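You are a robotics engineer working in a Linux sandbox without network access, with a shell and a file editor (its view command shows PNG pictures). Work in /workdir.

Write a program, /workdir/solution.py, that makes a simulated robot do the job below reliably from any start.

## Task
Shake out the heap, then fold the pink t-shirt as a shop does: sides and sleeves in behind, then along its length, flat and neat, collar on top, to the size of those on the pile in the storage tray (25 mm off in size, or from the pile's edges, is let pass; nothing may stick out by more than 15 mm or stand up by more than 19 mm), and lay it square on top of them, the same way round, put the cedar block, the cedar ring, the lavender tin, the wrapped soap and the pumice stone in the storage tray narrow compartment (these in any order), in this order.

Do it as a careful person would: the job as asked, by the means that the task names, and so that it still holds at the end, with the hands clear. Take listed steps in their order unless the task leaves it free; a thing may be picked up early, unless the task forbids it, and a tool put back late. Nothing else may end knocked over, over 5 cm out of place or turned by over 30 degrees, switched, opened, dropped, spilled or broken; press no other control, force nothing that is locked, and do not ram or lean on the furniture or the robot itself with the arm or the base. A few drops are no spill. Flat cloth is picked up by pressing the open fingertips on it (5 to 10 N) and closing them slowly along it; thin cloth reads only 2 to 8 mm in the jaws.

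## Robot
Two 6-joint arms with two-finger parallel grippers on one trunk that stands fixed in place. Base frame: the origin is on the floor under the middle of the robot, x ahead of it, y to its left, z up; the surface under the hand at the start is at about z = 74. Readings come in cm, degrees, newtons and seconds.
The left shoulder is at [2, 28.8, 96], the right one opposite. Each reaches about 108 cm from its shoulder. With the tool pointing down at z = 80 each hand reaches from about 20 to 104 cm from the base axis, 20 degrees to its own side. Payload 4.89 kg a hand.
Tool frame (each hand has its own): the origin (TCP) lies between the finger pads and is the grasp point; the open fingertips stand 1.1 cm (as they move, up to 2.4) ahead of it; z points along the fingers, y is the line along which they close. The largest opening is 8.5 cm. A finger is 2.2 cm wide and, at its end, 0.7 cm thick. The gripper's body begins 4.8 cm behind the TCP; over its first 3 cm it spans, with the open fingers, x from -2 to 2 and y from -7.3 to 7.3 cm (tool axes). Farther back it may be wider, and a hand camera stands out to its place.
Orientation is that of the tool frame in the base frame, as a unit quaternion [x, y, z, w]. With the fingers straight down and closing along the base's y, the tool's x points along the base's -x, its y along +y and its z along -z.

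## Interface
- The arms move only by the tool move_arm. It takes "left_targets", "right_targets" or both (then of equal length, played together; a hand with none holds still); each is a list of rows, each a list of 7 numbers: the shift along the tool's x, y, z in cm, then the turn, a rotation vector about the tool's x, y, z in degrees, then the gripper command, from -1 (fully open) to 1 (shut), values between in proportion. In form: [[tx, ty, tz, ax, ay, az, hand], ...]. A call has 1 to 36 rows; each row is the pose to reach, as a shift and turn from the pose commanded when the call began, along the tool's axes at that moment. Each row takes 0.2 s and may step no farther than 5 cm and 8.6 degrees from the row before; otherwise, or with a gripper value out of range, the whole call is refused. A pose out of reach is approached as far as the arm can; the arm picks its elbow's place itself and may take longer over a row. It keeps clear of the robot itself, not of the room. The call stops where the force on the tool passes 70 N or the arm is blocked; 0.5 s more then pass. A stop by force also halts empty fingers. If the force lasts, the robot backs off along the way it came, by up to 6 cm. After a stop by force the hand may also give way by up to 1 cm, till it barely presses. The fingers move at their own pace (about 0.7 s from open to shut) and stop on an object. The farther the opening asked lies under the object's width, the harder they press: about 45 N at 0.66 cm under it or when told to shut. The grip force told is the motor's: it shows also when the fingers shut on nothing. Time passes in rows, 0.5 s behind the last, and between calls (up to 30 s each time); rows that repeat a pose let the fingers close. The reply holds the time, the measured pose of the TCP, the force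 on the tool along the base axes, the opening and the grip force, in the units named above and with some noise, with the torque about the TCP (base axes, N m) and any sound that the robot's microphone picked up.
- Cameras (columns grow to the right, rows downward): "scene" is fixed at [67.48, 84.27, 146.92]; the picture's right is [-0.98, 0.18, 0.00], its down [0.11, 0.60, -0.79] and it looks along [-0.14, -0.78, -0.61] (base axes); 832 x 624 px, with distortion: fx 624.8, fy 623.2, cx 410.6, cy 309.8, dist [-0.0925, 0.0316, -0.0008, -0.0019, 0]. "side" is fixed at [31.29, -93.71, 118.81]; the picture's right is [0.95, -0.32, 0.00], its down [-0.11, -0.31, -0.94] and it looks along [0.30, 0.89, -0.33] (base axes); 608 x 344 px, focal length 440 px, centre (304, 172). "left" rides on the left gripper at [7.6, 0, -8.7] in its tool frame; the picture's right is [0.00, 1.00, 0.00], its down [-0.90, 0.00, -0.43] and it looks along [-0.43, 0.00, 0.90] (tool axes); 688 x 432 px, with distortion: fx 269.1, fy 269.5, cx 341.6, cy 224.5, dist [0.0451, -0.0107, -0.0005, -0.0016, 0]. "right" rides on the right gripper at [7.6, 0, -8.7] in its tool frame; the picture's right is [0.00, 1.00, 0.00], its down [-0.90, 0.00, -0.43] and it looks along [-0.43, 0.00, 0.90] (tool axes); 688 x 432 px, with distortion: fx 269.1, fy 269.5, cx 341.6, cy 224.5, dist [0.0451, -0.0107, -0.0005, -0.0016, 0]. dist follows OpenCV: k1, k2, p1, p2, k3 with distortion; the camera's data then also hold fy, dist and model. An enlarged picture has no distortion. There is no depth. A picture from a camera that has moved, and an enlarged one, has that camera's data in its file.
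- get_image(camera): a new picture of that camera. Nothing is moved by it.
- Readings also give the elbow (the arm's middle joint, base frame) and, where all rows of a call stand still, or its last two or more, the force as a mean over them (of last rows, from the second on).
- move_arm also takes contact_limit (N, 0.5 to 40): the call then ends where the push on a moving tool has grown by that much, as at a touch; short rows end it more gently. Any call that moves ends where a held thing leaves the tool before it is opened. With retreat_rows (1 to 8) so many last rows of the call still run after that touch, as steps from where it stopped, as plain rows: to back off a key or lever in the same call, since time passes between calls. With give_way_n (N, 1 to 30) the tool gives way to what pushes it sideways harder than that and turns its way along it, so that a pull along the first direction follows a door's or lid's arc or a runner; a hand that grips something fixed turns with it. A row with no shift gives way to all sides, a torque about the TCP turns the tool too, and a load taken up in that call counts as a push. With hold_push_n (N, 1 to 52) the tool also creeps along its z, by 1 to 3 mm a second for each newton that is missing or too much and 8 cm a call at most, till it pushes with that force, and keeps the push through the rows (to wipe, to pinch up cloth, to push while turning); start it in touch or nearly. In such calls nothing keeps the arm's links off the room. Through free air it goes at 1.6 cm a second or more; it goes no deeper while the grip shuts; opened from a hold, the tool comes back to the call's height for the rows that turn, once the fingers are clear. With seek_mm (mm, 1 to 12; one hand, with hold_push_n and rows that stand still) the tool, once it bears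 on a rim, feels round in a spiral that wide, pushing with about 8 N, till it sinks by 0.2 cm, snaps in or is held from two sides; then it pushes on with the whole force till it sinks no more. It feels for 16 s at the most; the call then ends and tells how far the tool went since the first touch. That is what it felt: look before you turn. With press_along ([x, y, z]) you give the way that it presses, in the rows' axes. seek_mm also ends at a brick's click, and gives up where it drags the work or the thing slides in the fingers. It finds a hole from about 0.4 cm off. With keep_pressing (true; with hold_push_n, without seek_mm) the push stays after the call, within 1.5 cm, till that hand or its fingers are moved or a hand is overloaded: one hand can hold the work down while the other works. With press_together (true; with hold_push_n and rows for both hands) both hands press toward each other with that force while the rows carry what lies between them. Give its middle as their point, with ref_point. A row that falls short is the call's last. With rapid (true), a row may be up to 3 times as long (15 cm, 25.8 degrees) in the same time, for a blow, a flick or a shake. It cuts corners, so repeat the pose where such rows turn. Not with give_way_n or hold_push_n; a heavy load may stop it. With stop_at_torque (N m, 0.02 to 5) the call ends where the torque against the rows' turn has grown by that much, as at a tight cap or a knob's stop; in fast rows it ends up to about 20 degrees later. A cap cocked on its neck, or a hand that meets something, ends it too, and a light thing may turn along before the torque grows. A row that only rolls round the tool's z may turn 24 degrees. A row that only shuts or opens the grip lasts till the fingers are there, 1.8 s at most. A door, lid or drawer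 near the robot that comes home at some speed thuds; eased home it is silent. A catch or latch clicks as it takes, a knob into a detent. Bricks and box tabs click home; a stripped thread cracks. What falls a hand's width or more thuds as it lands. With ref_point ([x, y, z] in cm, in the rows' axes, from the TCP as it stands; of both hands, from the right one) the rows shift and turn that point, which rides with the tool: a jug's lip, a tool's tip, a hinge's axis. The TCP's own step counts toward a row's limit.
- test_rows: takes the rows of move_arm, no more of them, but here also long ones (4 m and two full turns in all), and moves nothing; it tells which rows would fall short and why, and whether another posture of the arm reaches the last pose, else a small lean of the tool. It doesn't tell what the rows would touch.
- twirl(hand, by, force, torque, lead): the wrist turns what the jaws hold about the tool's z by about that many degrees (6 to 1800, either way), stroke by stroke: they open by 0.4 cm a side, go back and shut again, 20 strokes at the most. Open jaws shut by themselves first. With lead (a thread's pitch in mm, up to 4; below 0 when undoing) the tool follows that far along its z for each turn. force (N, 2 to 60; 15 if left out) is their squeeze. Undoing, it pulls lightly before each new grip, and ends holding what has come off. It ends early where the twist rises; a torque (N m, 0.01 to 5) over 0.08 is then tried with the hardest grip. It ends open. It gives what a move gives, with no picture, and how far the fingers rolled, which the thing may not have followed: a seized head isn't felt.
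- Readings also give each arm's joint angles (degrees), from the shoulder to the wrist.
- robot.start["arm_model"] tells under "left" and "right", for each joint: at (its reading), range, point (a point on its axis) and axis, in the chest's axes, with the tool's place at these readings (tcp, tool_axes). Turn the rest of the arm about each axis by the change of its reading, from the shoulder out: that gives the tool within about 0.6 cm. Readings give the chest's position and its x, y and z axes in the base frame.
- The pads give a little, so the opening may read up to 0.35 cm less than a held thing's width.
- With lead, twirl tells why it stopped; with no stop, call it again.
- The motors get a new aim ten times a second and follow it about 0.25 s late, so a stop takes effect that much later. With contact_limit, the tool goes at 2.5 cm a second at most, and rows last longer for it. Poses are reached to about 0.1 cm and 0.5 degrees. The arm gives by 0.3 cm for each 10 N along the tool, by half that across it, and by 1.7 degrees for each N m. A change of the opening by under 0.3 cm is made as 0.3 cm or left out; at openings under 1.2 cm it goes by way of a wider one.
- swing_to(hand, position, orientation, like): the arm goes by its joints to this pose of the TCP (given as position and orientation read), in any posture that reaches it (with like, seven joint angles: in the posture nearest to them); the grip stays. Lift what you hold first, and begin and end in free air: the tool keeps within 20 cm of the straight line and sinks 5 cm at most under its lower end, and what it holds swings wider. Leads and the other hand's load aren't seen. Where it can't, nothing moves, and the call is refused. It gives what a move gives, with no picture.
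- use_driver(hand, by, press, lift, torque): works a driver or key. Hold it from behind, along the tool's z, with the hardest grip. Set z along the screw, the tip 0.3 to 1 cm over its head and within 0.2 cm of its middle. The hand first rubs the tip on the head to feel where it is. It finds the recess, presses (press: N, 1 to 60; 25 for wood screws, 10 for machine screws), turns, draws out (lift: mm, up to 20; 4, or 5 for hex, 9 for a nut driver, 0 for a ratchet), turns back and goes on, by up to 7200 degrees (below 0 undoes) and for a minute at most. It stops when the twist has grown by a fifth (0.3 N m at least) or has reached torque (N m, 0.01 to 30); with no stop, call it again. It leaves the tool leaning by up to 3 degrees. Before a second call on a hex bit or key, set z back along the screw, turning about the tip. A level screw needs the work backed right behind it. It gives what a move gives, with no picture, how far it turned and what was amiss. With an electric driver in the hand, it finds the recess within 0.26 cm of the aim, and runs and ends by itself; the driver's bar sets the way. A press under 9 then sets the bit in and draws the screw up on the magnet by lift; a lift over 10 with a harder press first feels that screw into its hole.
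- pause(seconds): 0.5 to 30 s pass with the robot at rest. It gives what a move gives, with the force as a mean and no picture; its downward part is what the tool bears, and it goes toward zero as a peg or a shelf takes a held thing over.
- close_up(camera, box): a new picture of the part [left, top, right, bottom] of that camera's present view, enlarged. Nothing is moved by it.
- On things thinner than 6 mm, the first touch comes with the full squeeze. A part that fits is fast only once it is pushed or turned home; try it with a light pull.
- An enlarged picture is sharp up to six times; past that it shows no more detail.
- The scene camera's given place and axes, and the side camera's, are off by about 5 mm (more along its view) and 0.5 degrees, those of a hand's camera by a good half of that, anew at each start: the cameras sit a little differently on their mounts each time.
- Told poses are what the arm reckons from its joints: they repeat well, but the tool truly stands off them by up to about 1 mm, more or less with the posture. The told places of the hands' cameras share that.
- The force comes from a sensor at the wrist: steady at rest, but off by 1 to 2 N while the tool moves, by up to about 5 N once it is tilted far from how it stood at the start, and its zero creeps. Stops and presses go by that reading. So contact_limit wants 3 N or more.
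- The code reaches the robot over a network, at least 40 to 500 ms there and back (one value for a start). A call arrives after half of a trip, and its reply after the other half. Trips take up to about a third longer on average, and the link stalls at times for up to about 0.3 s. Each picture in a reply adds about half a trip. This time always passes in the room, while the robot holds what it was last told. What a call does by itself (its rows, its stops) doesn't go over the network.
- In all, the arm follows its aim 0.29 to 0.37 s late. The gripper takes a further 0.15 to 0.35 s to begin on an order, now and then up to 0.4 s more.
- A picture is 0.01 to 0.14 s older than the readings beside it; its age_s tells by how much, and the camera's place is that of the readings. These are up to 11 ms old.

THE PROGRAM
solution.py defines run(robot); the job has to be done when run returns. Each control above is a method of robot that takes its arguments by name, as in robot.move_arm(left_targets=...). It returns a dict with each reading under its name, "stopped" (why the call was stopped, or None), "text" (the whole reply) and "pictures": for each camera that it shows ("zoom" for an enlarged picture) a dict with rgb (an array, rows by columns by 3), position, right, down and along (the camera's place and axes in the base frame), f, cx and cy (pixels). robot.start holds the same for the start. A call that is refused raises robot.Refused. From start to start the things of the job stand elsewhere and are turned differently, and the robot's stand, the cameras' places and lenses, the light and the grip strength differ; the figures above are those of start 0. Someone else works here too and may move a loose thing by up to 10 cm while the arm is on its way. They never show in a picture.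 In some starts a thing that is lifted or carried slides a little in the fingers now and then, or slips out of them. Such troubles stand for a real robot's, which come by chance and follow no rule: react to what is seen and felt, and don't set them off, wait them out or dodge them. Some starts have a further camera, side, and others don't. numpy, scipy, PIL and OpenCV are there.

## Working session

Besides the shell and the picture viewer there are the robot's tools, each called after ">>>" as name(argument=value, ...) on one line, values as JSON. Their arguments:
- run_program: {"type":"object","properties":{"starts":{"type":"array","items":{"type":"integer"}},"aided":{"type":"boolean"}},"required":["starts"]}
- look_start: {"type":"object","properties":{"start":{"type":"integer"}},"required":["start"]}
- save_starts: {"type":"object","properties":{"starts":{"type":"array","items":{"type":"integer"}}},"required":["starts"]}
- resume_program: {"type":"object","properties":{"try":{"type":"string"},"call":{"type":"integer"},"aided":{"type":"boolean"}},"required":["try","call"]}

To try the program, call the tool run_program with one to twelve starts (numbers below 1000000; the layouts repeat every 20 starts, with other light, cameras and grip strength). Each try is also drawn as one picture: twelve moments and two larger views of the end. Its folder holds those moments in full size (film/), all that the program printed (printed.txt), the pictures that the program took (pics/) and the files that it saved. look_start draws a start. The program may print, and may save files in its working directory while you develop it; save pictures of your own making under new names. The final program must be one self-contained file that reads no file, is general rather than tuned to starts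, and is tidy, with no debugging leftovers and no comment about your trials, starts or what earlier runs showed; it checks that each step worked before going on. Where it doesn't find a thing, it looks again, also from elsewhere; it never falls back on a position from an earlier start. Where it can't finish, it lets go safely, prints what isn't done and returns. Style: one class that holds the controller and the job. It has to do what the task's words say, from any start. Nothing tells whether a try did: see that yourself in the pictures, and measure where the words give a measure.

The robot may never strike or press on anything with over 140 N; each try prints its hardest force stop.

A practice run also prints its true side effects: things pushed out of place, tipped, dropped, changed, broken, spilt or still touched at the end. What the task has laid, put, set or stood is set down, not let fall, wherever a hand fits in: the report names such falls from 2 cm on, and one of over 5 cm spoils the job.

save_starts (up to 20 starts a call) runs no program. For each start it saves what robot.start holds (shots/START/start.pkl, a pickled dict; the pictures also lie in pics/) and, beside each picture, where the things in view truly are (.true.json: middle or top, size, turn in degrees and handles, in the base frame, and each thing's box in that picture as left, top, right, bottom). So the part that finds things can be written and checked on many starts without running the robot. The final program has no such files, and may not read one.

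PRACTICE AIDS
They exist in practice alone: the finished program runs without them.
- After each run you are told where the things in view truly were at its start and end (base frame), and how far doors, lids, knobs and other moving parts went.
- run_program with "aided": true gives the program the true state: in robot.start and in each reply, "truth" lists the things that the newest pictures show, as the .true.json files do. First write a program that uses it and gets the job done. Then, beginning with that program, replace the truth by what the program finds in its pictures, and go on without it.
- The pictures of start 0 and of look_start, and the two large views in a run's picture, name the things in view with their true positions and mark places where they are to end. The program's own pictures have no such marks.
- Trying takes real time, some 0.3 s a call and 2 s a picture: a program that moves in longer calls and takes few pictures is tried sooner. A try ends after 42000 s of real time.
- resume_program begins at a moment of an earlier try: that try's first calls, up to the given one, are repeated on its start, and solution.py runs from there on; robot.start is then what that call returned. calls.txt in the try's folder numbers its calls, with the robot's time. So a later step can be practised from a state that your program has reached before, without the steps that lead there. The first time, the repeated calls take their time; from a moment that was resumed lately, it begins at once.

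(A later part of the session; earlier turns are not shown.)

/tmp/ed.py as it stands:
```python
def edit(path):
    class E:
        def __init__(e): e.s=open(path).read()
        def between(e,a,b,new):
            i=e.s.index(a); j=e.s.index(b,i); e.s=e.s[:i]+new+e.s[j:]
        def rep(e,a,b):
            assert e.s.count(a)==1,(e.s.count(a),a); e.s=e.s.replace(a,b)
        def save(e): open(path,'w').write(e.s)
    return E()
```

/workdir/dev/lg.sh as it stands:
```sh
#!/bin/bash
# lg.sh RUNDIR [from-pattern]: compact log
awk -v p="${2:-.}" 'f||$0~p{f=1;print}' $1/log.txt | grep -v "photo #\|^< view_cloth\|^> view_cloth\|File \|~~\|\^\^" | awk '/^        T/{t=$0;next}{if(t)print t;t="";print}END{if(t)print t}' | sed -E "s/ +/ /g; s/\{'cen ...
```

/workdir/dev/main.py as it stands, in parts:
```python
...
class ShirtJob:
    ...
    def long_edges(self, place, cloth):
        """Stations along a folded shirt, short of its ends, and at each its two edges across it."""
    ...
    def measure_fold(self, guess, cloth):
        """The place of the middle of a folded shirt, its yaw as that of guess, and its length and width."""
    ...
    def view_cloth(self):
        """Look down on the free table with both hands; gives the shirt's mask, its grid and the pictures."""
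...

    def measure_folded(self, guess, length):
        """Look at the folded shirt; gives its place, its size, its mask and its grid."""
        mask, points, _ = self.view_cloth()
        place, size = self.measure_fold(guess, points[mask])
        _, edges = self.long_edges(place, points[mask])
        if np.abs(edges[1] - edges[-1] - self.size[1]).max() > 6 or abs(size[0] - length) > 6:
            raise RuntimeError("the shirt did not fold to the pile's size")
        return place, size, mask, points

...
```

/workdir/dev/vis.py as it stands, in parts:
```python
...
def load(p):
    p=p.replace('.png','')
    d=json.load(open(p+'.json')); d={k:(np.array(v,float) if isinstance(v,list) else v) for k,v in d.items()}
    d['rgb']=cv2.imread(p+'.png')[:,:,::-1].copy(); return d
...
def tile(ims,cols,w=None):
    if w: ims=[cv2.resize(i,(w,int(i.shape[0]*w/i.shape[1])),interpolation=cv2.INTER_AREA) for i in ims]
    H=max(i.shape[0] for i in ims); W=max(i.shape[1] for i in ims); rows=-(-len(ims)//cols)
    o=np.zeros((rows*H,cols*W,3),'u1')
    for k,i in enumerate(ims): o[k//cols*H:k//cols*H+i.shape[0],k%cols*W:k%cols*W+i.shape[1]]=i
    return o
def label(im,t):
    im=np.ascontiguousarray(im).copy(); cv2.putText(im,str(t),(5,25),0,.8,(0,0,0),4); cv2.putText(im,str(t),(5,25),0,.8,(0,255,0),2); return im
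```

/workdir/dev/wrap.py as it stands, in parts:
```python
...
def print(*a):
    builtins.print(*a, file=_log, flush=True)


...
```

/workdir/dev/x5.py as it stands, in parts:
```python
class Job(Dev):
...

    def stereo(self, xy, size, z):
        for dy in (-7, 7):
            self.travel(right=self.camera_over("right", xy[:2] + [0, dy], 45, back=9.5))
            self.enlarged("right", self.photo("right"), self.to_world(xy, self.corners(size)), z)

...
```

```bash
cd /workdir; python3 - <<'EOF'
import sys; sys.path.insert(0,'dev')
from ed import edit
e=edit('dev/x5.py'); e.rep('''    def stereo(self''','''    def measure_folded(self, guess, length):
        mask, points, _ = self.view_cloth()
        place, size = self.measure_fold(guess, points[mask])
        _, edges = self.long_edges(place, points[mask])
        print("   widths", np.round(edges[1] - edges[-1], 1))
        return place, size, mask, points

    def stereo(self''')
e.save()
EOF
cat dev/main.py dev/wrap.py dev/x5.py > solution.py; python3 dev/mock.py 7; dev/lg.sh /tmp/mock7 "> find_tray" | grep -v "^ T" | cut -c1-220
```

```text
layout 7 clock 125 real 6
time 125.89999999999999
> find_tray () 
 3s c72.7 #36 n8 | r [47.1 -47.0 117.7 90.0 -0.0 -9.5] F[0.0 0.0 0.0] w8.5 g0 
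> measure_fold ([47.1 -54.6 -0.7] <(28233, 2)>) 
< measure_fold ([47.0 -54.8 -1.0] [38.4 29.4]) 
> lay_on_pile ([47.2 -6.1 -92.6] [39.2 30.2] <(352, 379)> <(352, 379, 2)>) 
> end_of ([47.2 -6.1 -92.6] <(16790, 2)> 1) 
< end_of ([46.4 -23.8 -92.6] 11.3) 
 3s c75.6 #38 n11 | l [35.1 -23.3 99.0 -2.6 0.7 -2.4] F[0.0 0.0 0.0] w8.5 g0 | r [57.7 -24.3 99.0 -2.6 -12.0 -0.0] F[0.0 0.0 0.0] w8.5 g0 
> pinch ({left:[35.3 -20.0 74.4 -2.6 4.1 3.2] right:[57.8 -21.0 74.4 -2.6 -11.8 4.6]} 8.0 0.8 {left:[35.4 -16.5 74.4 -2.6 7.8 11.2] right:[58.0 -17.5 74.4 -2.6 -11.5 11.4]}) 
 4s c77.7 #39 n8 | l [35.3 -20.0 73.7 -2.6 4.1 3.2] F[0.0 0.0 0.0] w8.0 g0 | r [57.8 -21.0 73.7 -2.6 -11.8 4.6] F[0.0 0.0 0.0] w8.0 g0 
 4s c85.0 #40 n14 {hold_push_n:9} | l [35.6 -16.3 74.0 -2.6 7.8 11.2] e1.0 F[5.0 -0.2 -0.0] w0.5 g40 | r [57.8 -17.3 74.0 -2.6 -11.5 11.4] e1.0 F[-5.0 0.2 0.0] w0.5 g40 
 4s c87.1 #41 n8 | l [35.3 -20.0 73.7 -2.6 4.1 3.2] F[0.0 0.0 0.0] w8.0 g0 | r [57.8 -21.0 73.7 -2.6 -11.8 4.6] F[0.0 0.0 0.0] w8.0 g0 
 4s c94.4 #42 n14 {hold_push_n:9} | l [35.6 -16.3 74.0 -2.6 7.8 11.2] e1.0 F[3.8 -0.2 -0.0] w0.5 g40 | r [57.8 -17.3 74.0 -2.6 -11.5 11.4] e1.0 F[-3.8 0.2 0.0] w0.5 g40 
 4s c96.5 #43 n8 | l [35.3 -20.0 73.7 -2.6 4.1 3.2] F[0.0 0.0 0.0] w8.0 g0 | r [57.9 -21.0 73.7 -2.6 -11.8 4.6] F[0.0 0.0 0.0] w8.0 g0 
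 4s c103.8 #44 n14 {hold_push_n:9} | l [35.6 -16.3 74.0 -2.6 7.8 11.2] e1.0 F[5.0 -0.2 -0.0] w0.5 g40 | r [57.8 -17.3 74.0 -2.6 -11.5 11.4] e1.0 F[-5.0 0.2 0.0] w0.5 g40 
 4s c108.1 #45 n19 | l [35.0 5.1 112.5 -8.5 7.9 -0.0] F[6.4 -0.9 -0.0] w0.5 g40 | r [57.9 1.6 112.5 -8.5 -11.9 0.0] F[-6.4 0.9 0.0] w0.5 g40 
 5s c112.2 #46 n18 | l [27.6 -42.8 112.5 -91.0 -19.4 -23.4] F[-0.3 -6.7 0.1] w0.5 g40 | r [27.2 -66.0 112.5 -91.0 0.2 -0.0] F[0.3 6.7 -0.1] w0.5 g40 
 5s c115.9 #47 n16 | l [57.7 -43.3 80.4 -91.0 0.8 -26.7] F[0.2 -6.9 0.0] w0.5 g40 | r [57.3 -66.5 80.4 -91.0 -24.8 0.4] F[-0.2 6.9 -0.0] w0.5 g40 
> release ({left:1 right:-1} 4.0) 
 5s c117.6 #48 n6 | l [57.6 -41.1 92.0 -91.0 0.8 -26.7] F[0.0 0.0 0.0] w4.0 g0 | r [59.4 -66.6 92.0 -91.0 -24.8 0.4] F[0.0 0.0 0.0] w4.0 g0 
 6s c120.7 #49 n13 | l [48.0 53.1 116.0 -90.0 0.0 -0.0] F[0.0 0.0 0.0] w4.0 g0 
 6s c124.0 #50 n14 | r [47.0 -56.1 106.7 90.0 -0.0 -9.5] F[0.0 0.0 0.0] w8.5 g0 
 6s c125.5 #53 n3 | r [47.0 -42.1 106.7 90.0 0.0 -9.5] F[0.0 0.0 0.0] w8.5 g0 
```

View /workdir/dev/o.png

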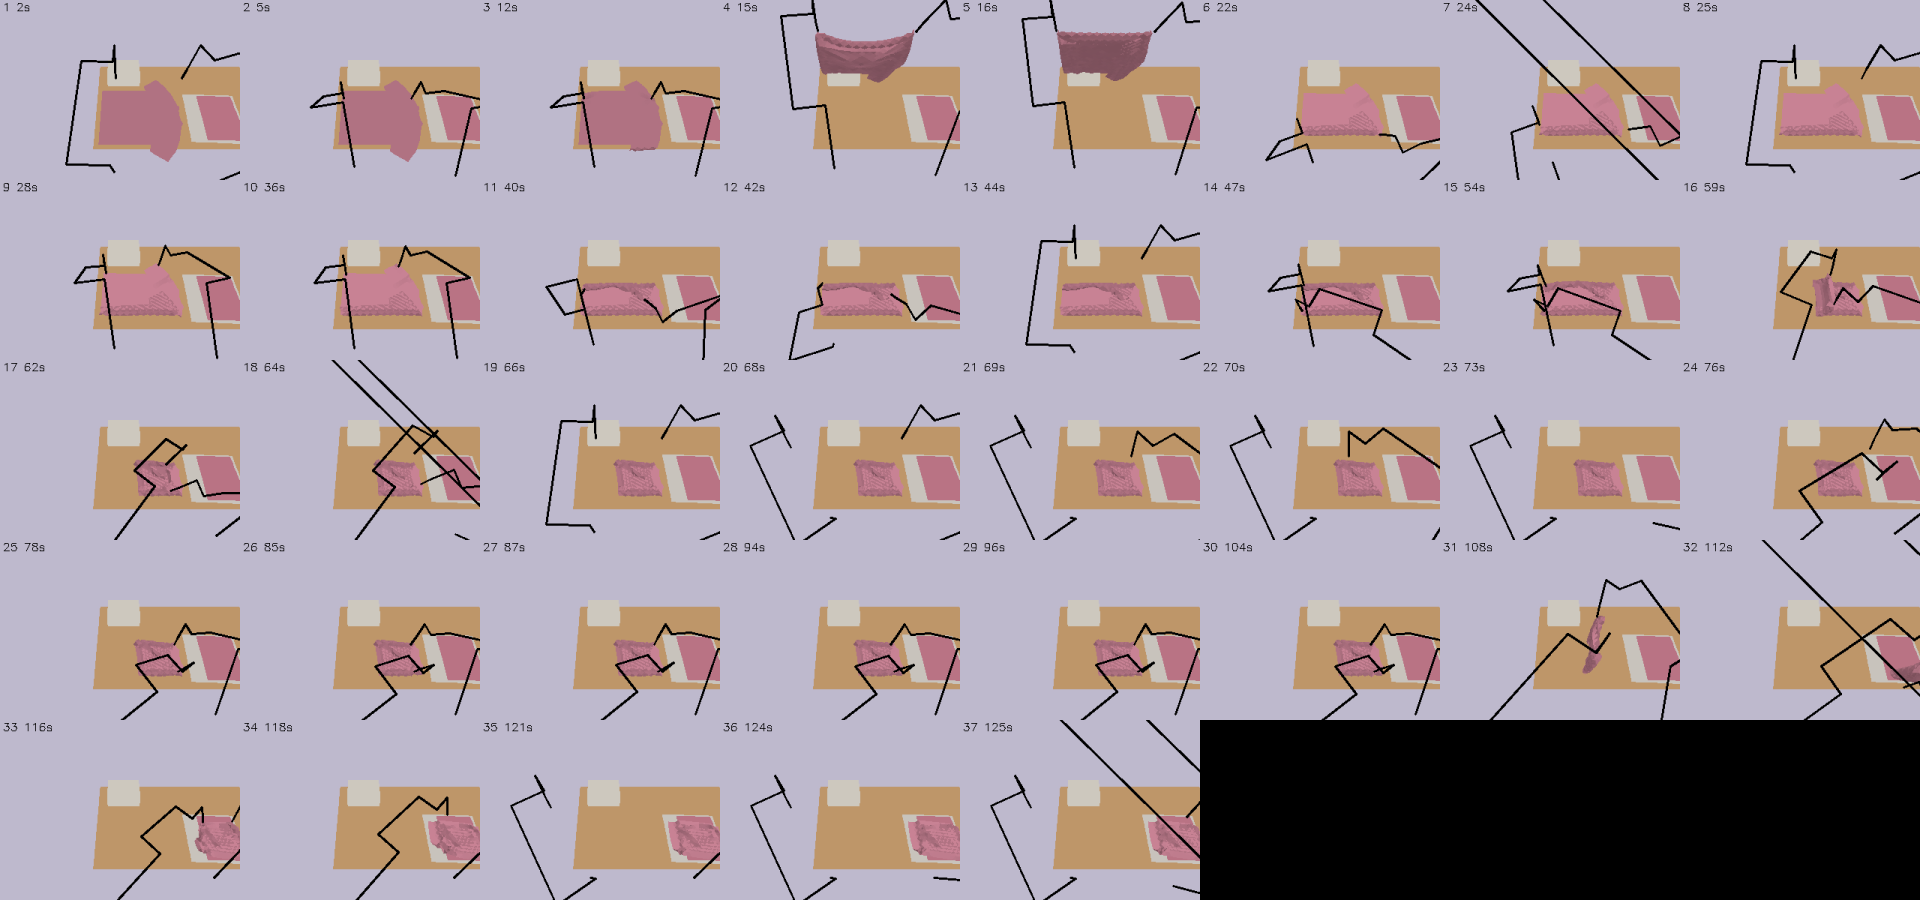

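>>> resume_program(try="009_start7", call=53, aided=true)

```text
start 7: the program ran to its end; ended at 243 s after 77 calls; force stops 0; side effects: none; picture: runs/013_start7/film.png
truly, at the start (base frame, cm): pink t-shirt middle [49.3, -6.8, 78.4], its own corners (two of the hem, then the upper outer ends) [[58.7, -6.0, 74.3], [48.3, -8.6, 74.2], [57.4, 5.7, 75.2], [56.2, -12.7, 74.1]], the middle of its top edge [38.4, -3.6, 74.4], 12% lying open; cedar block middle [78.6, -37.0, 75.9], turned -100.0 degrees; storage tray narrow compartment top [47.8, -33.5, 74.5], turned -92.0 degrees; cedar ring middle [81.7, -53.2, 75.7], turned -108.0 degrees; lavender tin middle [84.1, -43.5, 76.0], turned -108.0 degrees; wrapped soap middle [76.3, -46.7, 75.9], turned -100.0 degrees; pumice stone middle [73.9, -56.5, 76.2], turned -100.0 degrees; folded pink t-shirt middle [47.0, -54.8, 77.4], turned -91.0 degrees; folded pink t-shirt middle [47.9, -54.8, 75.4], turned -93.0 degrees; storage tray middle [47.3, -50.5, 75.5], turned -92.0 degrees; clothes tub middle [59.8, 20.5, 78.5], turned -93.0 degrees; small board middle [79.6, -47.5, 74.4], turned -104.0 degrees; blue scarf middle [66.9, -82.9, 76.7], its own corners [[73.5, -75.9, 74.4], [57.9, -76.7, 74.4], [58.3, -87.6, 74.4], [76.5, -90.4, 74.6]], 28% lying open; shallow tub middle [66.5, -83.1, 76.5], turned -90.0 degrees
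truly, at the end (base frame, cm): pink t-shirt middle [44.6, -54.6, 79.9], its own corners (two of the hem, then the upper outer ends) [[59.4, -46.6, 78.9], [58.5, -59.7, 79.6], [49.0, -54.4, 78.9], [48.0, -57.5, 80.4]], the middle of its top edge [56.7, -54.7, 80.6], 26% lying open; cedar block middle [78.6, -37.0, 75.9], turned -100.0 degrees; storage tray narrow compartment top [47.8, -33.5, 74.5], turned -92.0 degrees; cedar ring middle [81.7, -53.2, 75.7], turned -108.0 degrees; lavender tin middle [84.1, -43.5, 76.0], turned -108.0 degrees; wrapped soap middle [76.3, -46.7, 75.9], turned -100.0 degrees; pumice stone middle [73.9, -56.5, 76.2], turned -100.0 degrees; folded pink t-shirt middle [47.0, -54.8, 77.4], turned -91.0 degrees; storage tray middle [47.3, -50.5, 75.5], turned -92.0 degrees; folded pink t-shirt middle [47.9, -54.8, 75.4], turned -93.0 degrees
layout 18 clock 243 real 2801
```

```bash
cd /workdir; python3 dev/views.py runs/013_start7; dev/lg.sh runs/013_start7 fold_first_side | grep -v "^> fit_part" | cut -c1-200; ls runs/013_start7/pics | grep png | tr '\n' ' '
```

```text
> fold_first_side ([61.2 36.2] [61.2 -22.6]) 
> hang ([61.2 36.2] [61.2 -22.6] 79.5 56) 
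> pinch ({left:[61.2 36.2 74.0 -90.0 0.0 0.0] right:[61.2 -22.6 74.0 90.0 0.0 0.0]} 6.0 0.280) 
 44s c131.4 #7 n10 | l [61.3 36.1 74.0 -89.8 -0.1 0.1] F[0.8 -0.7 0.4] w5.99 g0 | r [61.2 -22.6 73.9 89.8 0.0 0.0] F[-0.1 0.6 0.2] w5.99 g0 
 213s c138.1 #8 n14 {hold_push_n:9} | l [61.4 36.2 74.2 -90.1 0.4 -0.1] e0.5 F[-1.0 -0.6 9.1] w0.4 g33 | r [61.3 -22.5 74.1 89.8 0.2 0.2] e0.5 F[0.2 0.8 8.8] w0.43 g33 
 T ([64.9 38.6 74.2] [27.1 39.2 74.2] [40.6 -11.6 74.1] [79.0 -15.0 74.1] [48.8 -26.8 74.2]) top_z: 76.6, lies_open: 0.83}
 298s c141.2 #9 n11 | l [79.7 38.7 129.4 -90.1 16.0 2.0] e0.6 F[0.6 -1.5 0.1] w0.4 g33 | r [79.7 -20.0 129.5 90.1 20.6 2.1] e0.5 F[-0.5 1.0 -1.1] w0.43 g33 
 T ([80.6 41.3 126.2] [81.3 40.6 92.8] [80.7 -12.5 81.5] [82.5 -13.7 112.0] [79.3 -24.7 117.3]) top_z: 131.9, lies_open: 0.12}
 346s c143.0 #12 n4 | l [83.4 40.2 127.1 -90.1 17.7 2.6] F[1.0 -2.5 0.6] w0.4 g33 | r [83.5 -21.7 127.0 90.1 22.4 2.4] F[-1.3 2.0 -0.3] w0.43 g33 
 T ([85.0 41.9 124.1] [82.9 40.8 90.3] [82.3 -12.0 79.4] [84.5 -12.7 110.3] [83.1 -25.7 114.7]) top_z: 129.3, lies_open: 0.09}
 507s c148.9 #15 n25 | l [33.7 38.8 75.2 -90.1 -3.8 -1.4] F[0.5 0.6 0.5] w0.4 g33 | r [33.5 -20.4 75.2 90.0 18.5 -0.2] F[0.0 0.1 0.5] w0.43 g33 
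 T ([37.3 41.0 75.7] [69.6 41.3 74.2] [79.6 -12.1 74.2] [50.4 -12.8 74.6] [44.7 -25.3 74.2]) top_z: 77.5, lies_open: 0.77}
> release ({left:1 right:-1} 3.0) 
 566s c152.0 #18 n7 | l [34.1 38.9 92.0 -90.1 -3.9 -1.5] F[0.2 -0.6 -0.2] w3.01 g0 | r [31.8 -20.3 92.0 90.0 13.9 -0.1] F[-0.8 0.3 -0.7] w3.04 g0 
 T ([38.1 40.9 75.2] [69.6 41.3 74.2] [79.6 -12.1 74.2] [50.5 -12.8 74.6] [44.8 -25.3 74.2]) top_z: 76.6, lies_open: 0.78}
 570s c154.0 #19 n6 | l [54.1 27.7 116.8 -90.0 0.0 -0.2] F[0.1 -0.2 0.1] w8.51 g0 | r [54.1 -11.2 116.7 90.2 -0.4 -0.1] F[-0.4 0.6 -0.1] w8.51 g0 
> fold_second_side ([45.0 8.2 -90.0] <(352, 379)> <(352, 379, 2)>) 
< fit_part ([46.7 41.5 -88.9] 0.3) 
< fit_part ([45.0 40.6 -90.2] 0.251) 
> pinch ({left:[68.7 39.6 74.1 -90.0 -2.8 0.0] right:[77.1 -11.5 74.1 90.0 -2.8 0.0]} 4.6 0.280 {left:[66.9 39.6 74.1 -90.0 -7.0 0.0] right:[75.3 -11.5 74.1 90.0 -7.0 0.0]}) 
 593s c157.2 #24 n10 | l [68.6 39.6 74.3 -90.0 -2.8 0.0] F[0.5 -0.1 -0.1] w4.64 g0 | r [77.4 -11.6 74.5 89.8 -2.5 -0.1] F[0.3 0.8 0.6] w4.55 g0 
 T ([38.1 40.9 75.2] [69.6 41.3 74.2] [79.6 -12.1 74.2] [50.5 -12.8 74.6] [44.8 -25.3 74.2]) top_z: 76.6, lies_open: 0.78}
 831s c165.5 #25 n14 {hold_push_n:9} | l [66.9 39.6 74.1 -89.8 -7.0 0.1] e0.6 F[1.1 0.6 8.6] w0.4 g33 | r [75.3 -11.6 74.1 90.0 -6.6 0.3] e0.6 F[1.3 -1.5 8.6] w0.43 g7 
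 T ([38.4 40.9 75.3] [67.0 40.2 74.2] [75.5 -12.2 74.1] [50.5 -12.8 74.6] [44.9 -25.3 74.2]) top_z: 76.6, lies_open: 0.76}
 1003s c170.3 #26 n20 | l [53.5 39.7 75.1 -90.2 34.7 -0.1] F[2.8 -1.3 2.0] w0.4 g33 | r [45.0 -11.5 75.2 89.7 34.7 -0.2] F[-0.7 0.0 0.3] w0.43 g7 
 T ([38.3 40.9 75.3] [53.4 40.2 75.3] [45.2 -12.1 75.3] [50.5 -12.7 74.5] [45.0 -25.3 74.2]) top_z: 77.6, lies_open: 0.55}
> release ({left:1 right:-1} 3.0) 
 1075s c173.4 #29 n7 | l [50.6 39.6 92.0 -90.2 34.7 -0.1] F[2.5 -1.6 1.7] w3.01 g0 | r [42.2 -11.5 92.0 89.8 34.6 -0.2] F[-0.9 0.0 -0.2] w3.04 g0 
 T ([38.3 40.9 75.3] [51.6 40.1 76.1] [45.1 -12.4 75.9] [50.2 -12.7 74.5] [44.7 -25.3 74.2]) top_z: 77.5, lies_open: 0.55}
 1080s c175.3 #30 n5 | l [53.9 27.7 116.8 -89.8 -0.0 0.2] F[0.4 -0.3 -0.2] w8.48 g0 | r [54.0 -11.1 116.8 90.0 0.2 -0.2] F[0.1 0.9 0.3] w8.51 g0 
> measure_fold ([45.0 8.2 -90.0] <(30845, 2)>) 
< measure_fold ([45.6 7.6 -90.4] [68.8 28.8]) 
 widths [28.3 28.8 28.8 29. 29. 29. 29. 29. 29.3 29.3 29.3 29. 29. 29.
 29. 29. 28.8 28.5 28.5 28.5 28.5 28.5 28.5 28.5 28.3 28.5 28.5 28.5
 28.5 28.5]
> fold_hem ([45.6 7.6 -90.4] [68.8 28.8] <(352, 379)> <(352, 379, 2)>) 
> end_of ([45.6 7.6 -90.4] <(30845, 2)> -1) 
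< end_of ([45.8 42.0 -90.4] 11.3) 
> end_of ([45.6 7.6 -90.4] <(30845, 2)> 1) 
< end_of ([45.5 -24.9 -90.4] 11.1) 
< fit_part ([45.6 40.1 -90.5] 0.114) 
> pinch ({left:[57.1 40.1 74.2 -0.4 -12.0 -4.1] right:[34.5 40.3 74.2 -0.4 -0.0 -4.1]} 5.0 0.5 {left:[57.1 38.1 74.2 -0.4 -12.1 -10.3] right:[34.5 38.3 74.2 -0.4 -0.1 -10.3]}) 
 1112s c179.2 #35 n13 | l [57.3 39.9 74.3 -0.5 -12.1 -4.5] F[-0.2 0.2 -0.8] w5.04 g0 | r [34.2 40.3 74.5 -0.3 0.1 -4.0] F[-0.1 0.6 1.3] w5.0 g0 
 T ([38.2 40.9 75.4] [51.5 40.2 76.1] [45.1 -12.4 75.9] [50.2 -12.7 74.5] [44.7 -25.3 74.2]) top_z: 77.5, lies_open: 0.55}
 1402s c187.5 #36 n14 {hold_push_n:9} | l [57.0 38.1 74.3 -0.3 -11.9 -9.8] e0.5 F[-0.7 2.9 9.3] w0.72 g14 | r [34.5 38.3 74.2 -0.3 -0.1 -10.0] e0.6 F[-1.2 2.1 8.9] w0.52 g8 
 T ([37.3 39.8 76.4] [51.2 40.1 76.5] [45.1 -12.4 75.9] [50.2 -12.7 74.5] [44.8 -25.3 74.2]) top_z: 77.5, lies_open: 0.54}
 1550s c192.7 #37 n22 | l [57.1 -0.4 92.2 -0.5 -12.0 -0.4] F[-0.3 0.7 -0.7] w0.65 g11 | r [34.0 -0.3 92.1 -0.3 -0.1 -0.2] F[-0.3 0.7 0.5] w0.43 g4 
 T ([37.3 -0.6 94.7] [50.5 -0.3 94.4] [45.1 -12.4 75.9] [50.2 -12.7 74.5] [44.8 -25.3 74.2]) top_z: 94.7, lies_open: 0.33}
< fit_part ([45.5 40.3 -90.9] 0.172) 
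 1661s c196.0 #41 n11 | l [56.6 -16.8 76.0 -0.2 -10.8 24.1] F[-1.2 1.0 0.2] w0.65 g11 | r [33.3 -16.7 76.1 -0.2 0.1 24.6] F[0.5 1.2 0.7] w0.49 g5 
 T ([36.6 -17.7 78.3] [50.2 -18.0 77.8] [44.5 -13.1 75.6] [50.2 -13.0 74.5] [44.8 -25.3 74.2]) top_z: 78.3, lies_open: 0.3}
> release ({left:1 right:-1} 3.0) 
 1787s c199.0 #44 n7 | l [57.6 -18.9 92.0 -0.2 -2.0 16.0] F[-0.3 -0.4 0.3] w3.04 g0 | r [33.2 -19.0 92.0 -0.2 -0.1 25.0] F[0.0 0.6 -0.5] w2.95 g0 
 T ([36.8 -19.5 75.5] [50.0 -20.3 74.8] [44.5 -13.2 75.6] [50.2 -13.2 74.5] [44.6 -25.5 74.2]) top_z: 78.5, lies_open: 0.3}
 1796s c201.3 #45 n8 | l [54.1 27.7 116.7 -90.2 0.1 -0.2] F[0.2 -0.6 -0.2] w8.51 g0 | r [54.0 -11.1 116.8 89.8 0.2 -0.1] F[0.1 0.6 0.3] w8.51 g0 
> measure_fold ([45.0 8.2 -90.0] <(16373, 2)>) 
< measure_fold ([45.2 -8.5 -90.6] [36.5 29.2]) 
 widths [29.3 29.3 29.5 29.5 29.5 29.8 29.3 29.5 29.3 29.3 29.3 28.8 29.3 29. ]
 1812s c203.6 #50 n5 | l [48.0 53.2 116.0 -90.1 -0.0 -0.2] F[0.3 -0.4 -0.4] w8.51 g0 
 1815s c204.9 #51 n3 | r [45.1 -10.0 106.7 90.4 -0.0 -9.5] F[0.5 0.3 1.3] w8.51 g0 
 1824s c206.6 #54 n3 | r [45.2 4.1 106.7 89.9 -0.1 -9.5] F[0.1 0.6 0.6] w8.51 g0 
> find_tray () 
 1836s c209.2 #57 n8 | r [46.9 -47.0 117.7 89.9 -0.2 -9.4] F[-0.3 1.6 0.9] w8.51 g0 
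> measure_fold ([47.1 -54.6 -0.7] <(23610, 2)>) 
< measure_fold ([47.1 -54.6 -0.9] [35.8 27.2]) 
> lay_on_pile ([45.2 -8.5 -90.6] [36.5 29.2] <(352, 379)> <(352, 379, 2)>) 
> end_of ([45.2 -8.5 -90.6] <(16373, 2)> 1) 
< end_of ([44.9 -24.9 -90.6] 11.6) 
 1848s c212.6 #59 n12 | l [33.5 -24.8 98.7 -0.6 -3.3 -3.4] F[0.8 -0.3 -0.2] w8.51 g0 | r [56.7 -25.1 99.0 -0.7 -11.7 0.1] F[0.2 0.3 1.2] w8.51 g0 
> pinch ({left:[33.4 -21.5 74.4 -0.6 -0.2 1.8] right:[56.5 -21.8 74.4 -0.6 -12.0 4.6]} 8.0 0.8 {left:[33.4 -18.0 74.4 -0.6 3.1 9.8] right:[56.6 -18.3 74.4 -0.6 -11.9 11.5]}) 
 1944s c214.9 #60 n8 | l [33.4 -21.5 73.7 -0.3 -0.3 1.8] F[0.1 -0.5 1.1] w8.05 g0 | r [56.5 -21.8 73.8 -0.8 -12.1 4.6] F[0.4 0.7 1.8] w8.05 g0 
 T ([36.8 -19.6 75.3] [50.1 -20.3 74.8] [44.5 -13.2 75.6] [50.2 -13.2 74.5] [44.6 -25.5 74.2]) top_z: 77.8, lies_open: 0.3}
 2195s c219.4 #61 n14 {hold_push_n:9} | l [33.5 -18.2 74.6 -0.7 3.4 9.5] F[0.7 -3.0 7.6] w0.88 g33 | r [56.5 -18.2 74.8 -0.3 -11.7 11.4] F[0.4 -0.7 10.5] w1.04 g28 
 T ([36.8 -17.6 76.4] [50.0 -18.7 76.6] [44.5 -13.1 75.7] [50.0 -13.0 74.5] [45.1 -20.9 74.6]) top_z: 78.0, lies_open: 0.26}
 2479s c227.1 #62 n35 | l [29.1 -42.4 109.3 -90.4 -21.1 -20.7] F[1.1 0.1 -3.0] w0.79 g32 | r [28.6 -66.1 109.5 -90.9 0.2 -0.0] F[1.1 2.2 0.3] w0.92 g26 
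 T ([30.6 -44.9 111.0] [29.1 -59.0 110.3] [31.0 -53.7 101.8] [28.2 -57.0 100.4] [27.0 -53.8 109.6]) top_z: 112.6, lies_open: 0.06}
 2640s c231.4 #65 n16 | l [56.5 -43.1 80.5 -91.4 -1.8 -25.0] F[0.4 -1.3 0.7] w0.79 g31 | r [56.1 -66.7 80.4 -91.1 -24.8 0.2] F[-0.7 1.4 1.9] w0.95 g25 
 T ([57.4 -45.5 82.6] [56.7 -59.7 81.3] [49.0 -54.4 78.9] [48.0 -57.5 80.3] [54.2 -54.6 81.5]) top_z: 83.7, lies_open: 0.24}
> release ({left:1 right:-1} 4.0) 
 2747s c234.2 #68 n6 | l [56.7 -41.0 91.9 -91.1 -0.3 -25.6] F[1.7 0.1 -1.1] w4.0 g0 | r [58.1 -66.8 92.0 -91.1 -24.8 0.2] F[0.6 0.8 0.3] w4.03 g0 
 T ([59.4 -46.6 78.9] [58.5 -59.7 79.6] [49.0 -54.4 78.9] [48.0 -57.5 80.4] [56.7 -54.7 80.6]) top_z: 83.9, lies_open: 0.26}
 2779s c237.7 #69 n13 | l [48.3 53.2 115.8 -90.4 -0.1 -0.2] F[0.6 -0.3 -0.6] w4.0 g0 
 T ([59.4 -46.6 78.9] [58.5 -59.7 79.6] [49.0 -54.4 78.9] [48.0 -57.5 80.4] [56.7 -54.7 80.6]) top_z: 83.8, lies_open: 0.26}
 2787s c241.3 #70 n14 | r [47.1 -56.0 106.7 90.2 0.0 -9.4] F[0.6 0.6 0.2] w8.48 g0 
 2795s c243.0 #73 n3 | r [47.1 -42.0 106.8 89.8 0.1 -9.7] F[-0.3 0.3 1.1] w8.48 g0 
074_left.png 075_right.png 076_scene.png 077_side.png 078_zoom.png 083_scene.png 084_side.png 086_scene.png 087_side.png 089_scene.png 090_side.png 093_left.png 094_right.png 095_scene.png 096_side.png 101_scene.png 102_side.png 105_left.png 106_right.png 107_scene.png 108_side.png 113_scene.png 114_side.png 115_right.png 117_scene.png 118_side.png 121_left.png 122_right.png 123_scene.png 124_side.png 127_right.png 128_zoom.png 130_right.png 131_zoom.png 133_right.png 140_scene.png 141_side.png 143_scene.png 144_side.png 148_right.png 149_zoom.png 151_right.png 152_zoom.png 153_scene.png 154_side.png 
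```

View /workdir/dev/o.png

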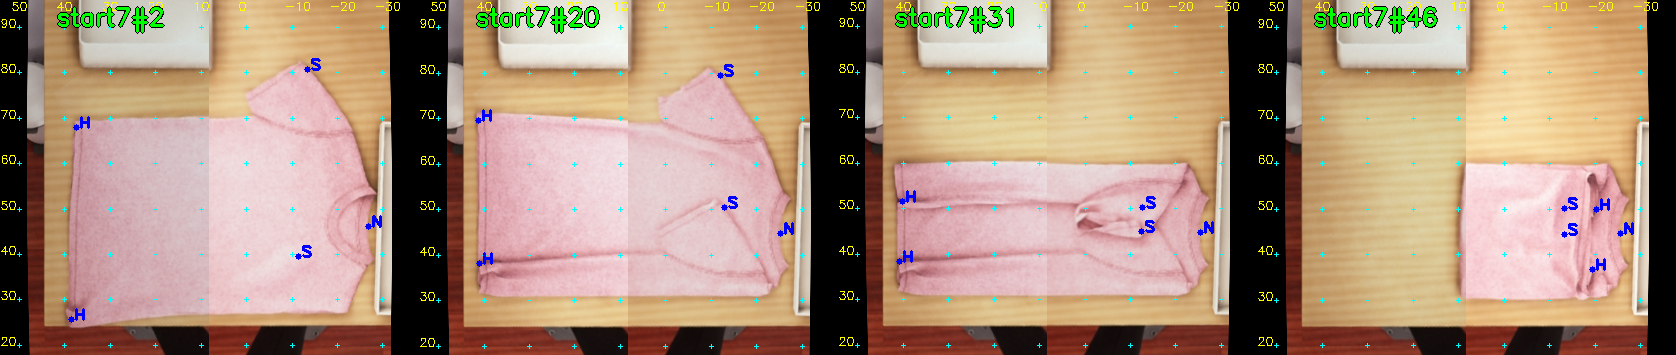

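View /workdir/runs/013_start7/film.png

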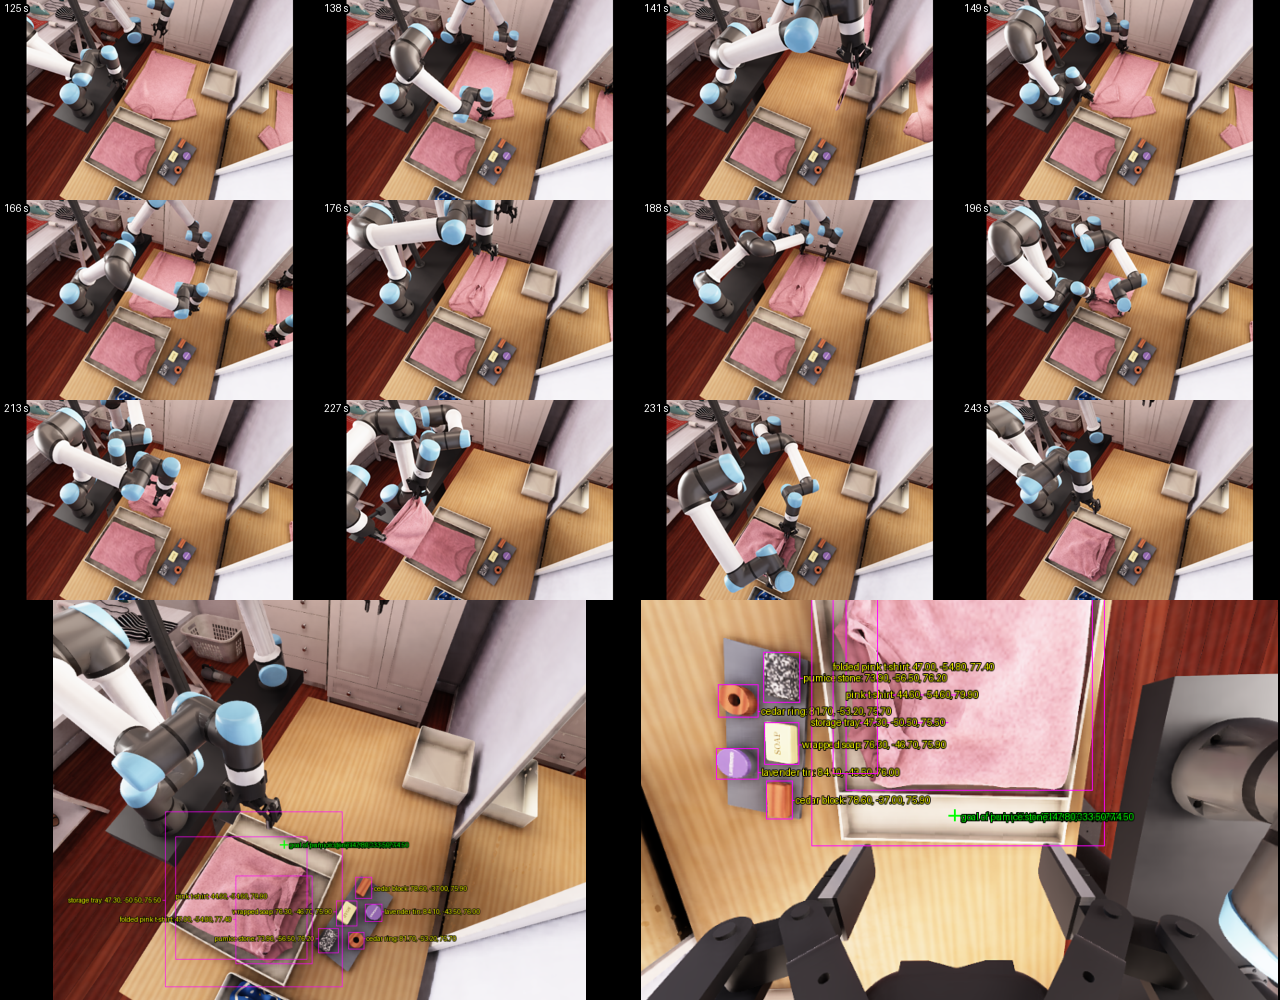

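```bash
cd /workdir; python3 - <<'EOF'
import sys; sys.path.insert(0,'dev')
from vis import *
d='runs/013_start7/pics/'
ims=[label(load(d+n)['rgb'],n) for n in ('128_zoom','131_zoom','149_zoom','152_zoom')]
save('dev/o.png',tile(ims,2,760))
def crop(n,b):
    im=load(d+n)['rgb']; return label(cv2.resize(im[b[1]:b[3],b[0]:b[2]],None,fx=3,fy=3,interpolation=cv2.INTER_CUBIC),n)
ims=[label(load(d+n)['rgb'],n) for n in ('115_right','141_side','144_side','154_side','140_scene','143_scene')]
save('dev/o2.png',tile(ims,3,640))
EOF
```

```text
(no output)
```

View /workdir/dev/o.png

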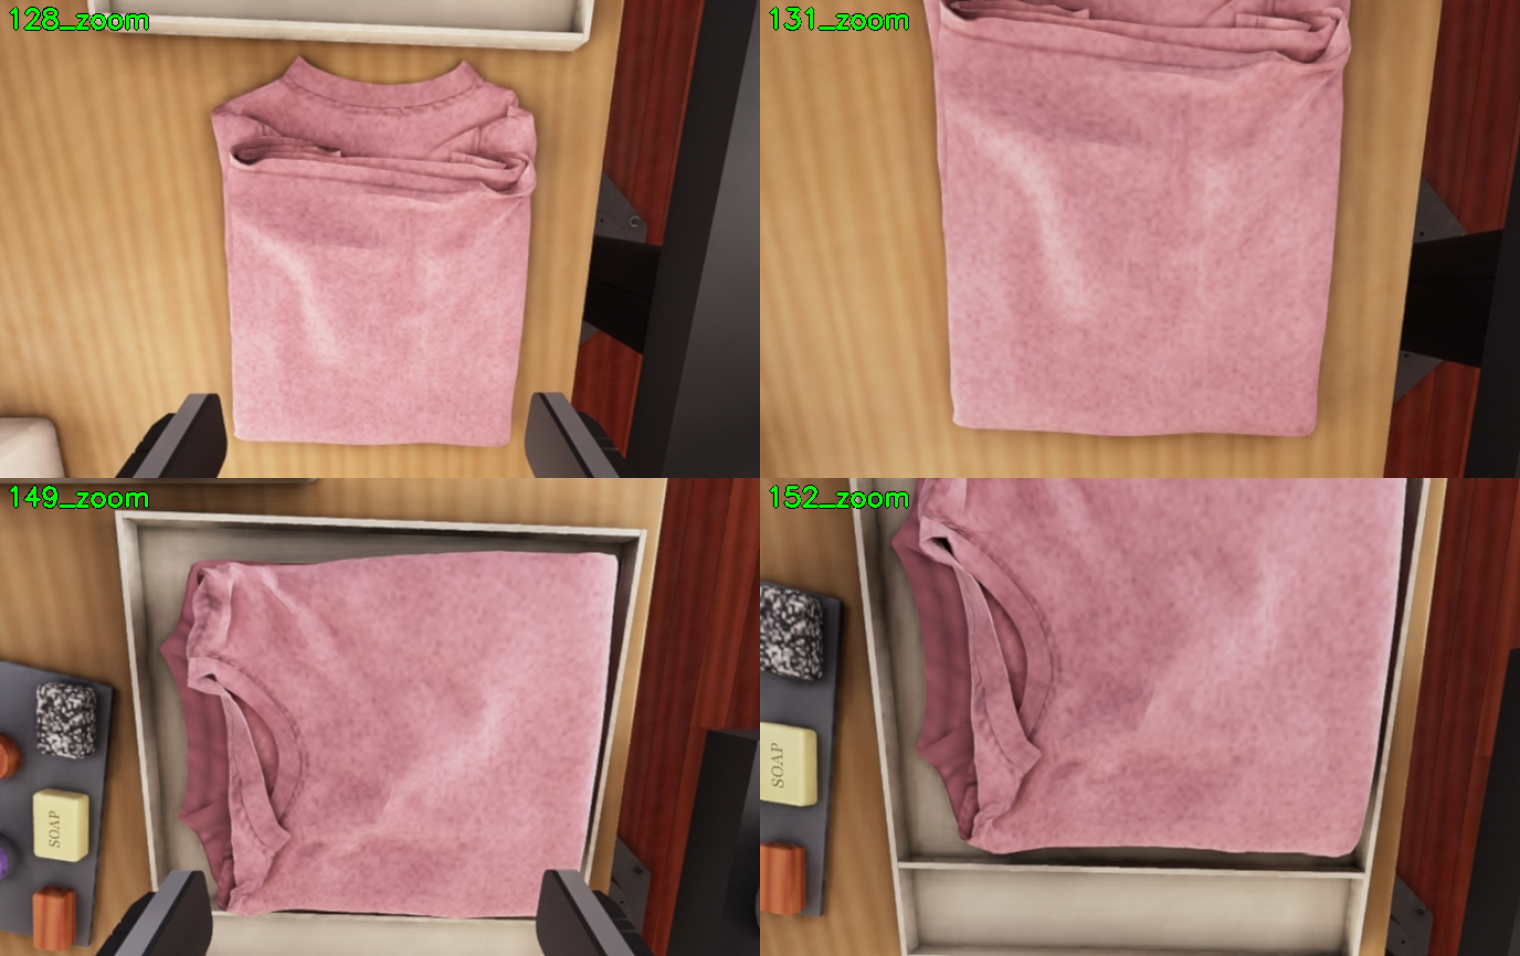

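View /workdir/dev/o2.png

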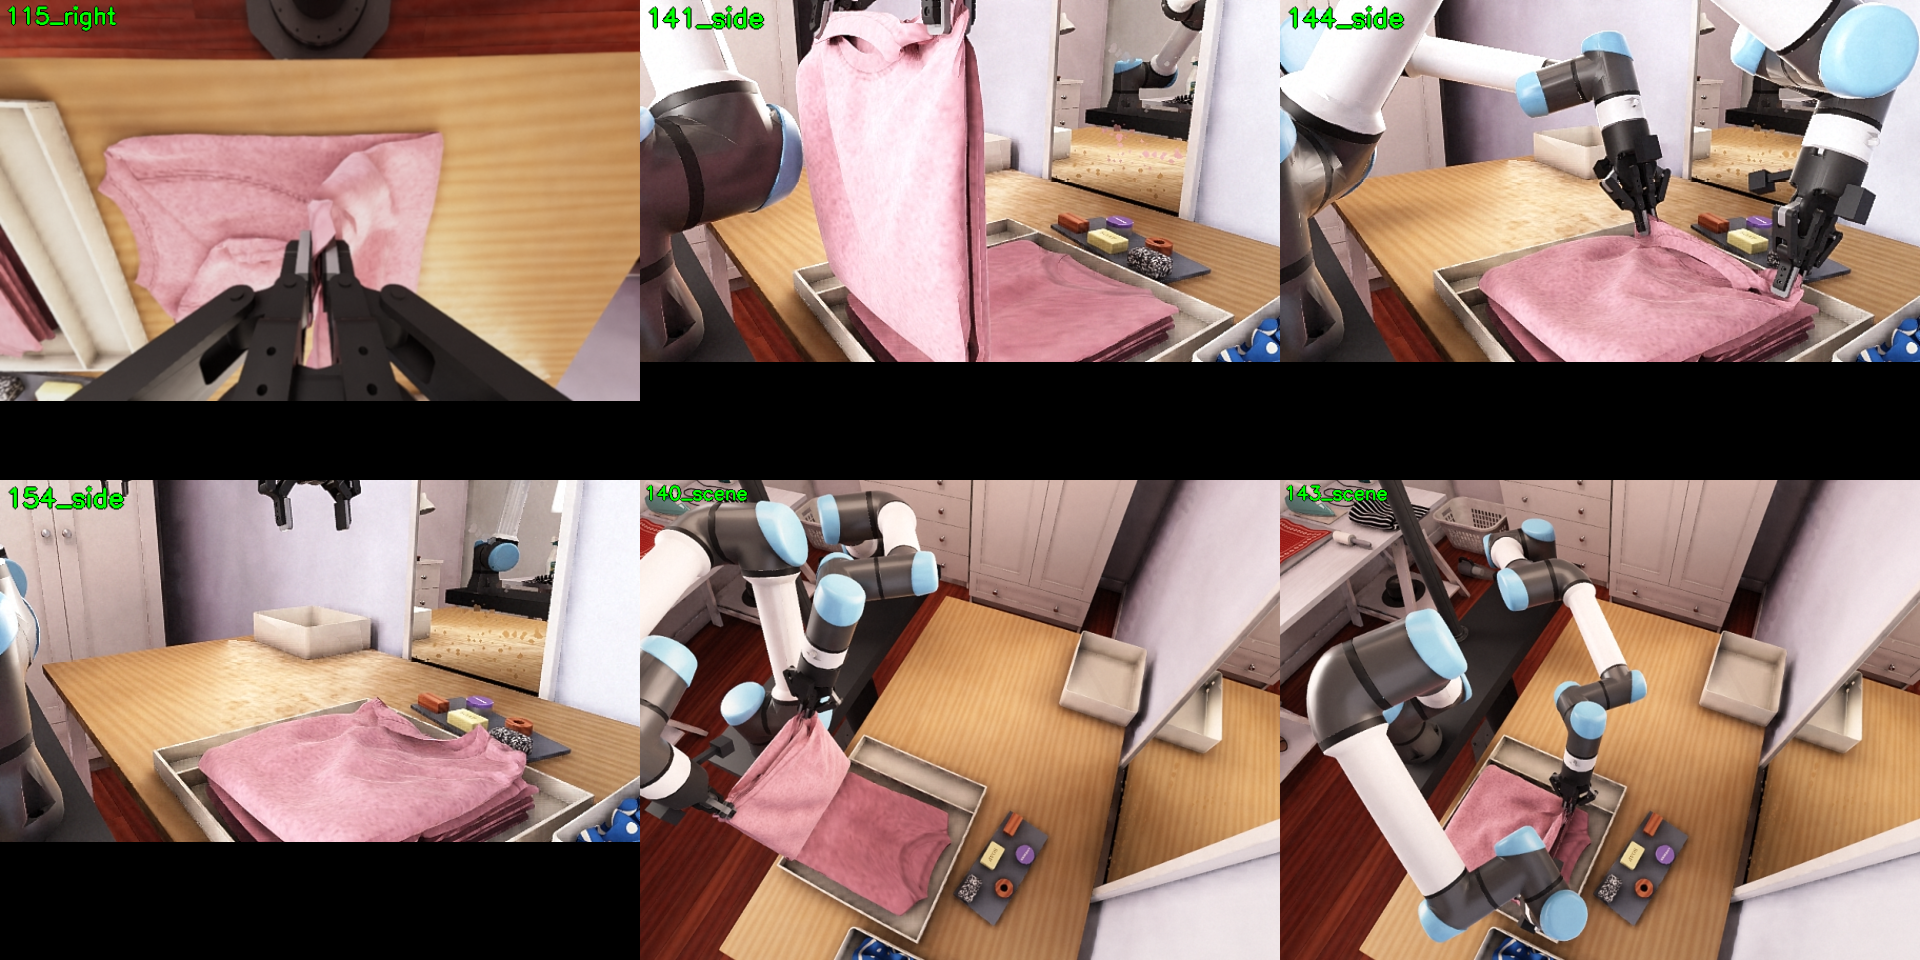

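```bash
cd /workdir; cat dev/rel.py; d=runs/013_start7/pics; python3 dev/rel.py $d/128_zoom $d/131_zoom 26 64 -30 14 74 80; cp dev/o.png dev/o2.png;  python3 dev/rel.py $d/149_zoom $d/152_zoom 24 70 -74 -36 76 85; python3 - <<'EOF'
import cv2,numpy as np
a,b=cv2.imread('/workdir/dev/o2.png'),cv2.imread('/workdir/dev/o.png')
import sys; sys.path.insert(0,'/workdir/dev')
from vis import tile
cv2.imwrite('/workdir/dev/o.png',tile([a,b],1))
print(a.shape,b.shape)
EOF
```

```text
"""python3 dev/rel.py picA picB x0 x1 y0 y1 z0 z1 : stereo relief -> dev/o.png"""
import sys; sys.path.insert(0,'/workdir/dev')
from vis import *
import main
def relief(a,b,x,y,z,cell=.15,win=8):
    J=main.ShirtJob.__new__(main.ShirtJob); P=[J.develop(load(p)) for p in (a,b)]
    pts=J.grid(x,y,cell); H,S=J.relief(P,pts,np.arange(z[0],z[1],.15),win)
    H=H[::-1,::-1]; S=S[::-1,::-1]
    im=cv2.applyColorMap(np.clip((H-z[0])/(z[1]-z[0])*255,0,255).astype('u1'),cv2.COLORMAP_TURBO)[:,:,::-1].copy(); im[S<.45]=0
    bar=cv2.applyColorMap(np.linspace(255,0,im.shape[0]).astype('u1')[:,None].repeat(34,1),cv2.COLORMAP_TURBO)[:,:,::-1].copy()
    for t in range(int(z[0])+1,int(z[1])+1): cv2.putText(bar,str(t),(3,int((z[1]-t)/(z[1]-z[0])*im.shape[0])+4),0,.5,(0,0,0),2)
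    return np.hstack([grid(im,x,y,cell),bar]),H,S
if __name__=='__main__':
    a,b=sys.argv[1:3]; v=list(map(float,sys.argv[3:9]))
    save('/workdir/dev/o.png',relief(a,b,v[0:2],v[2:4],v[4:6],.1)[0])
(380, 474, 3) (460, 414, 3)
```

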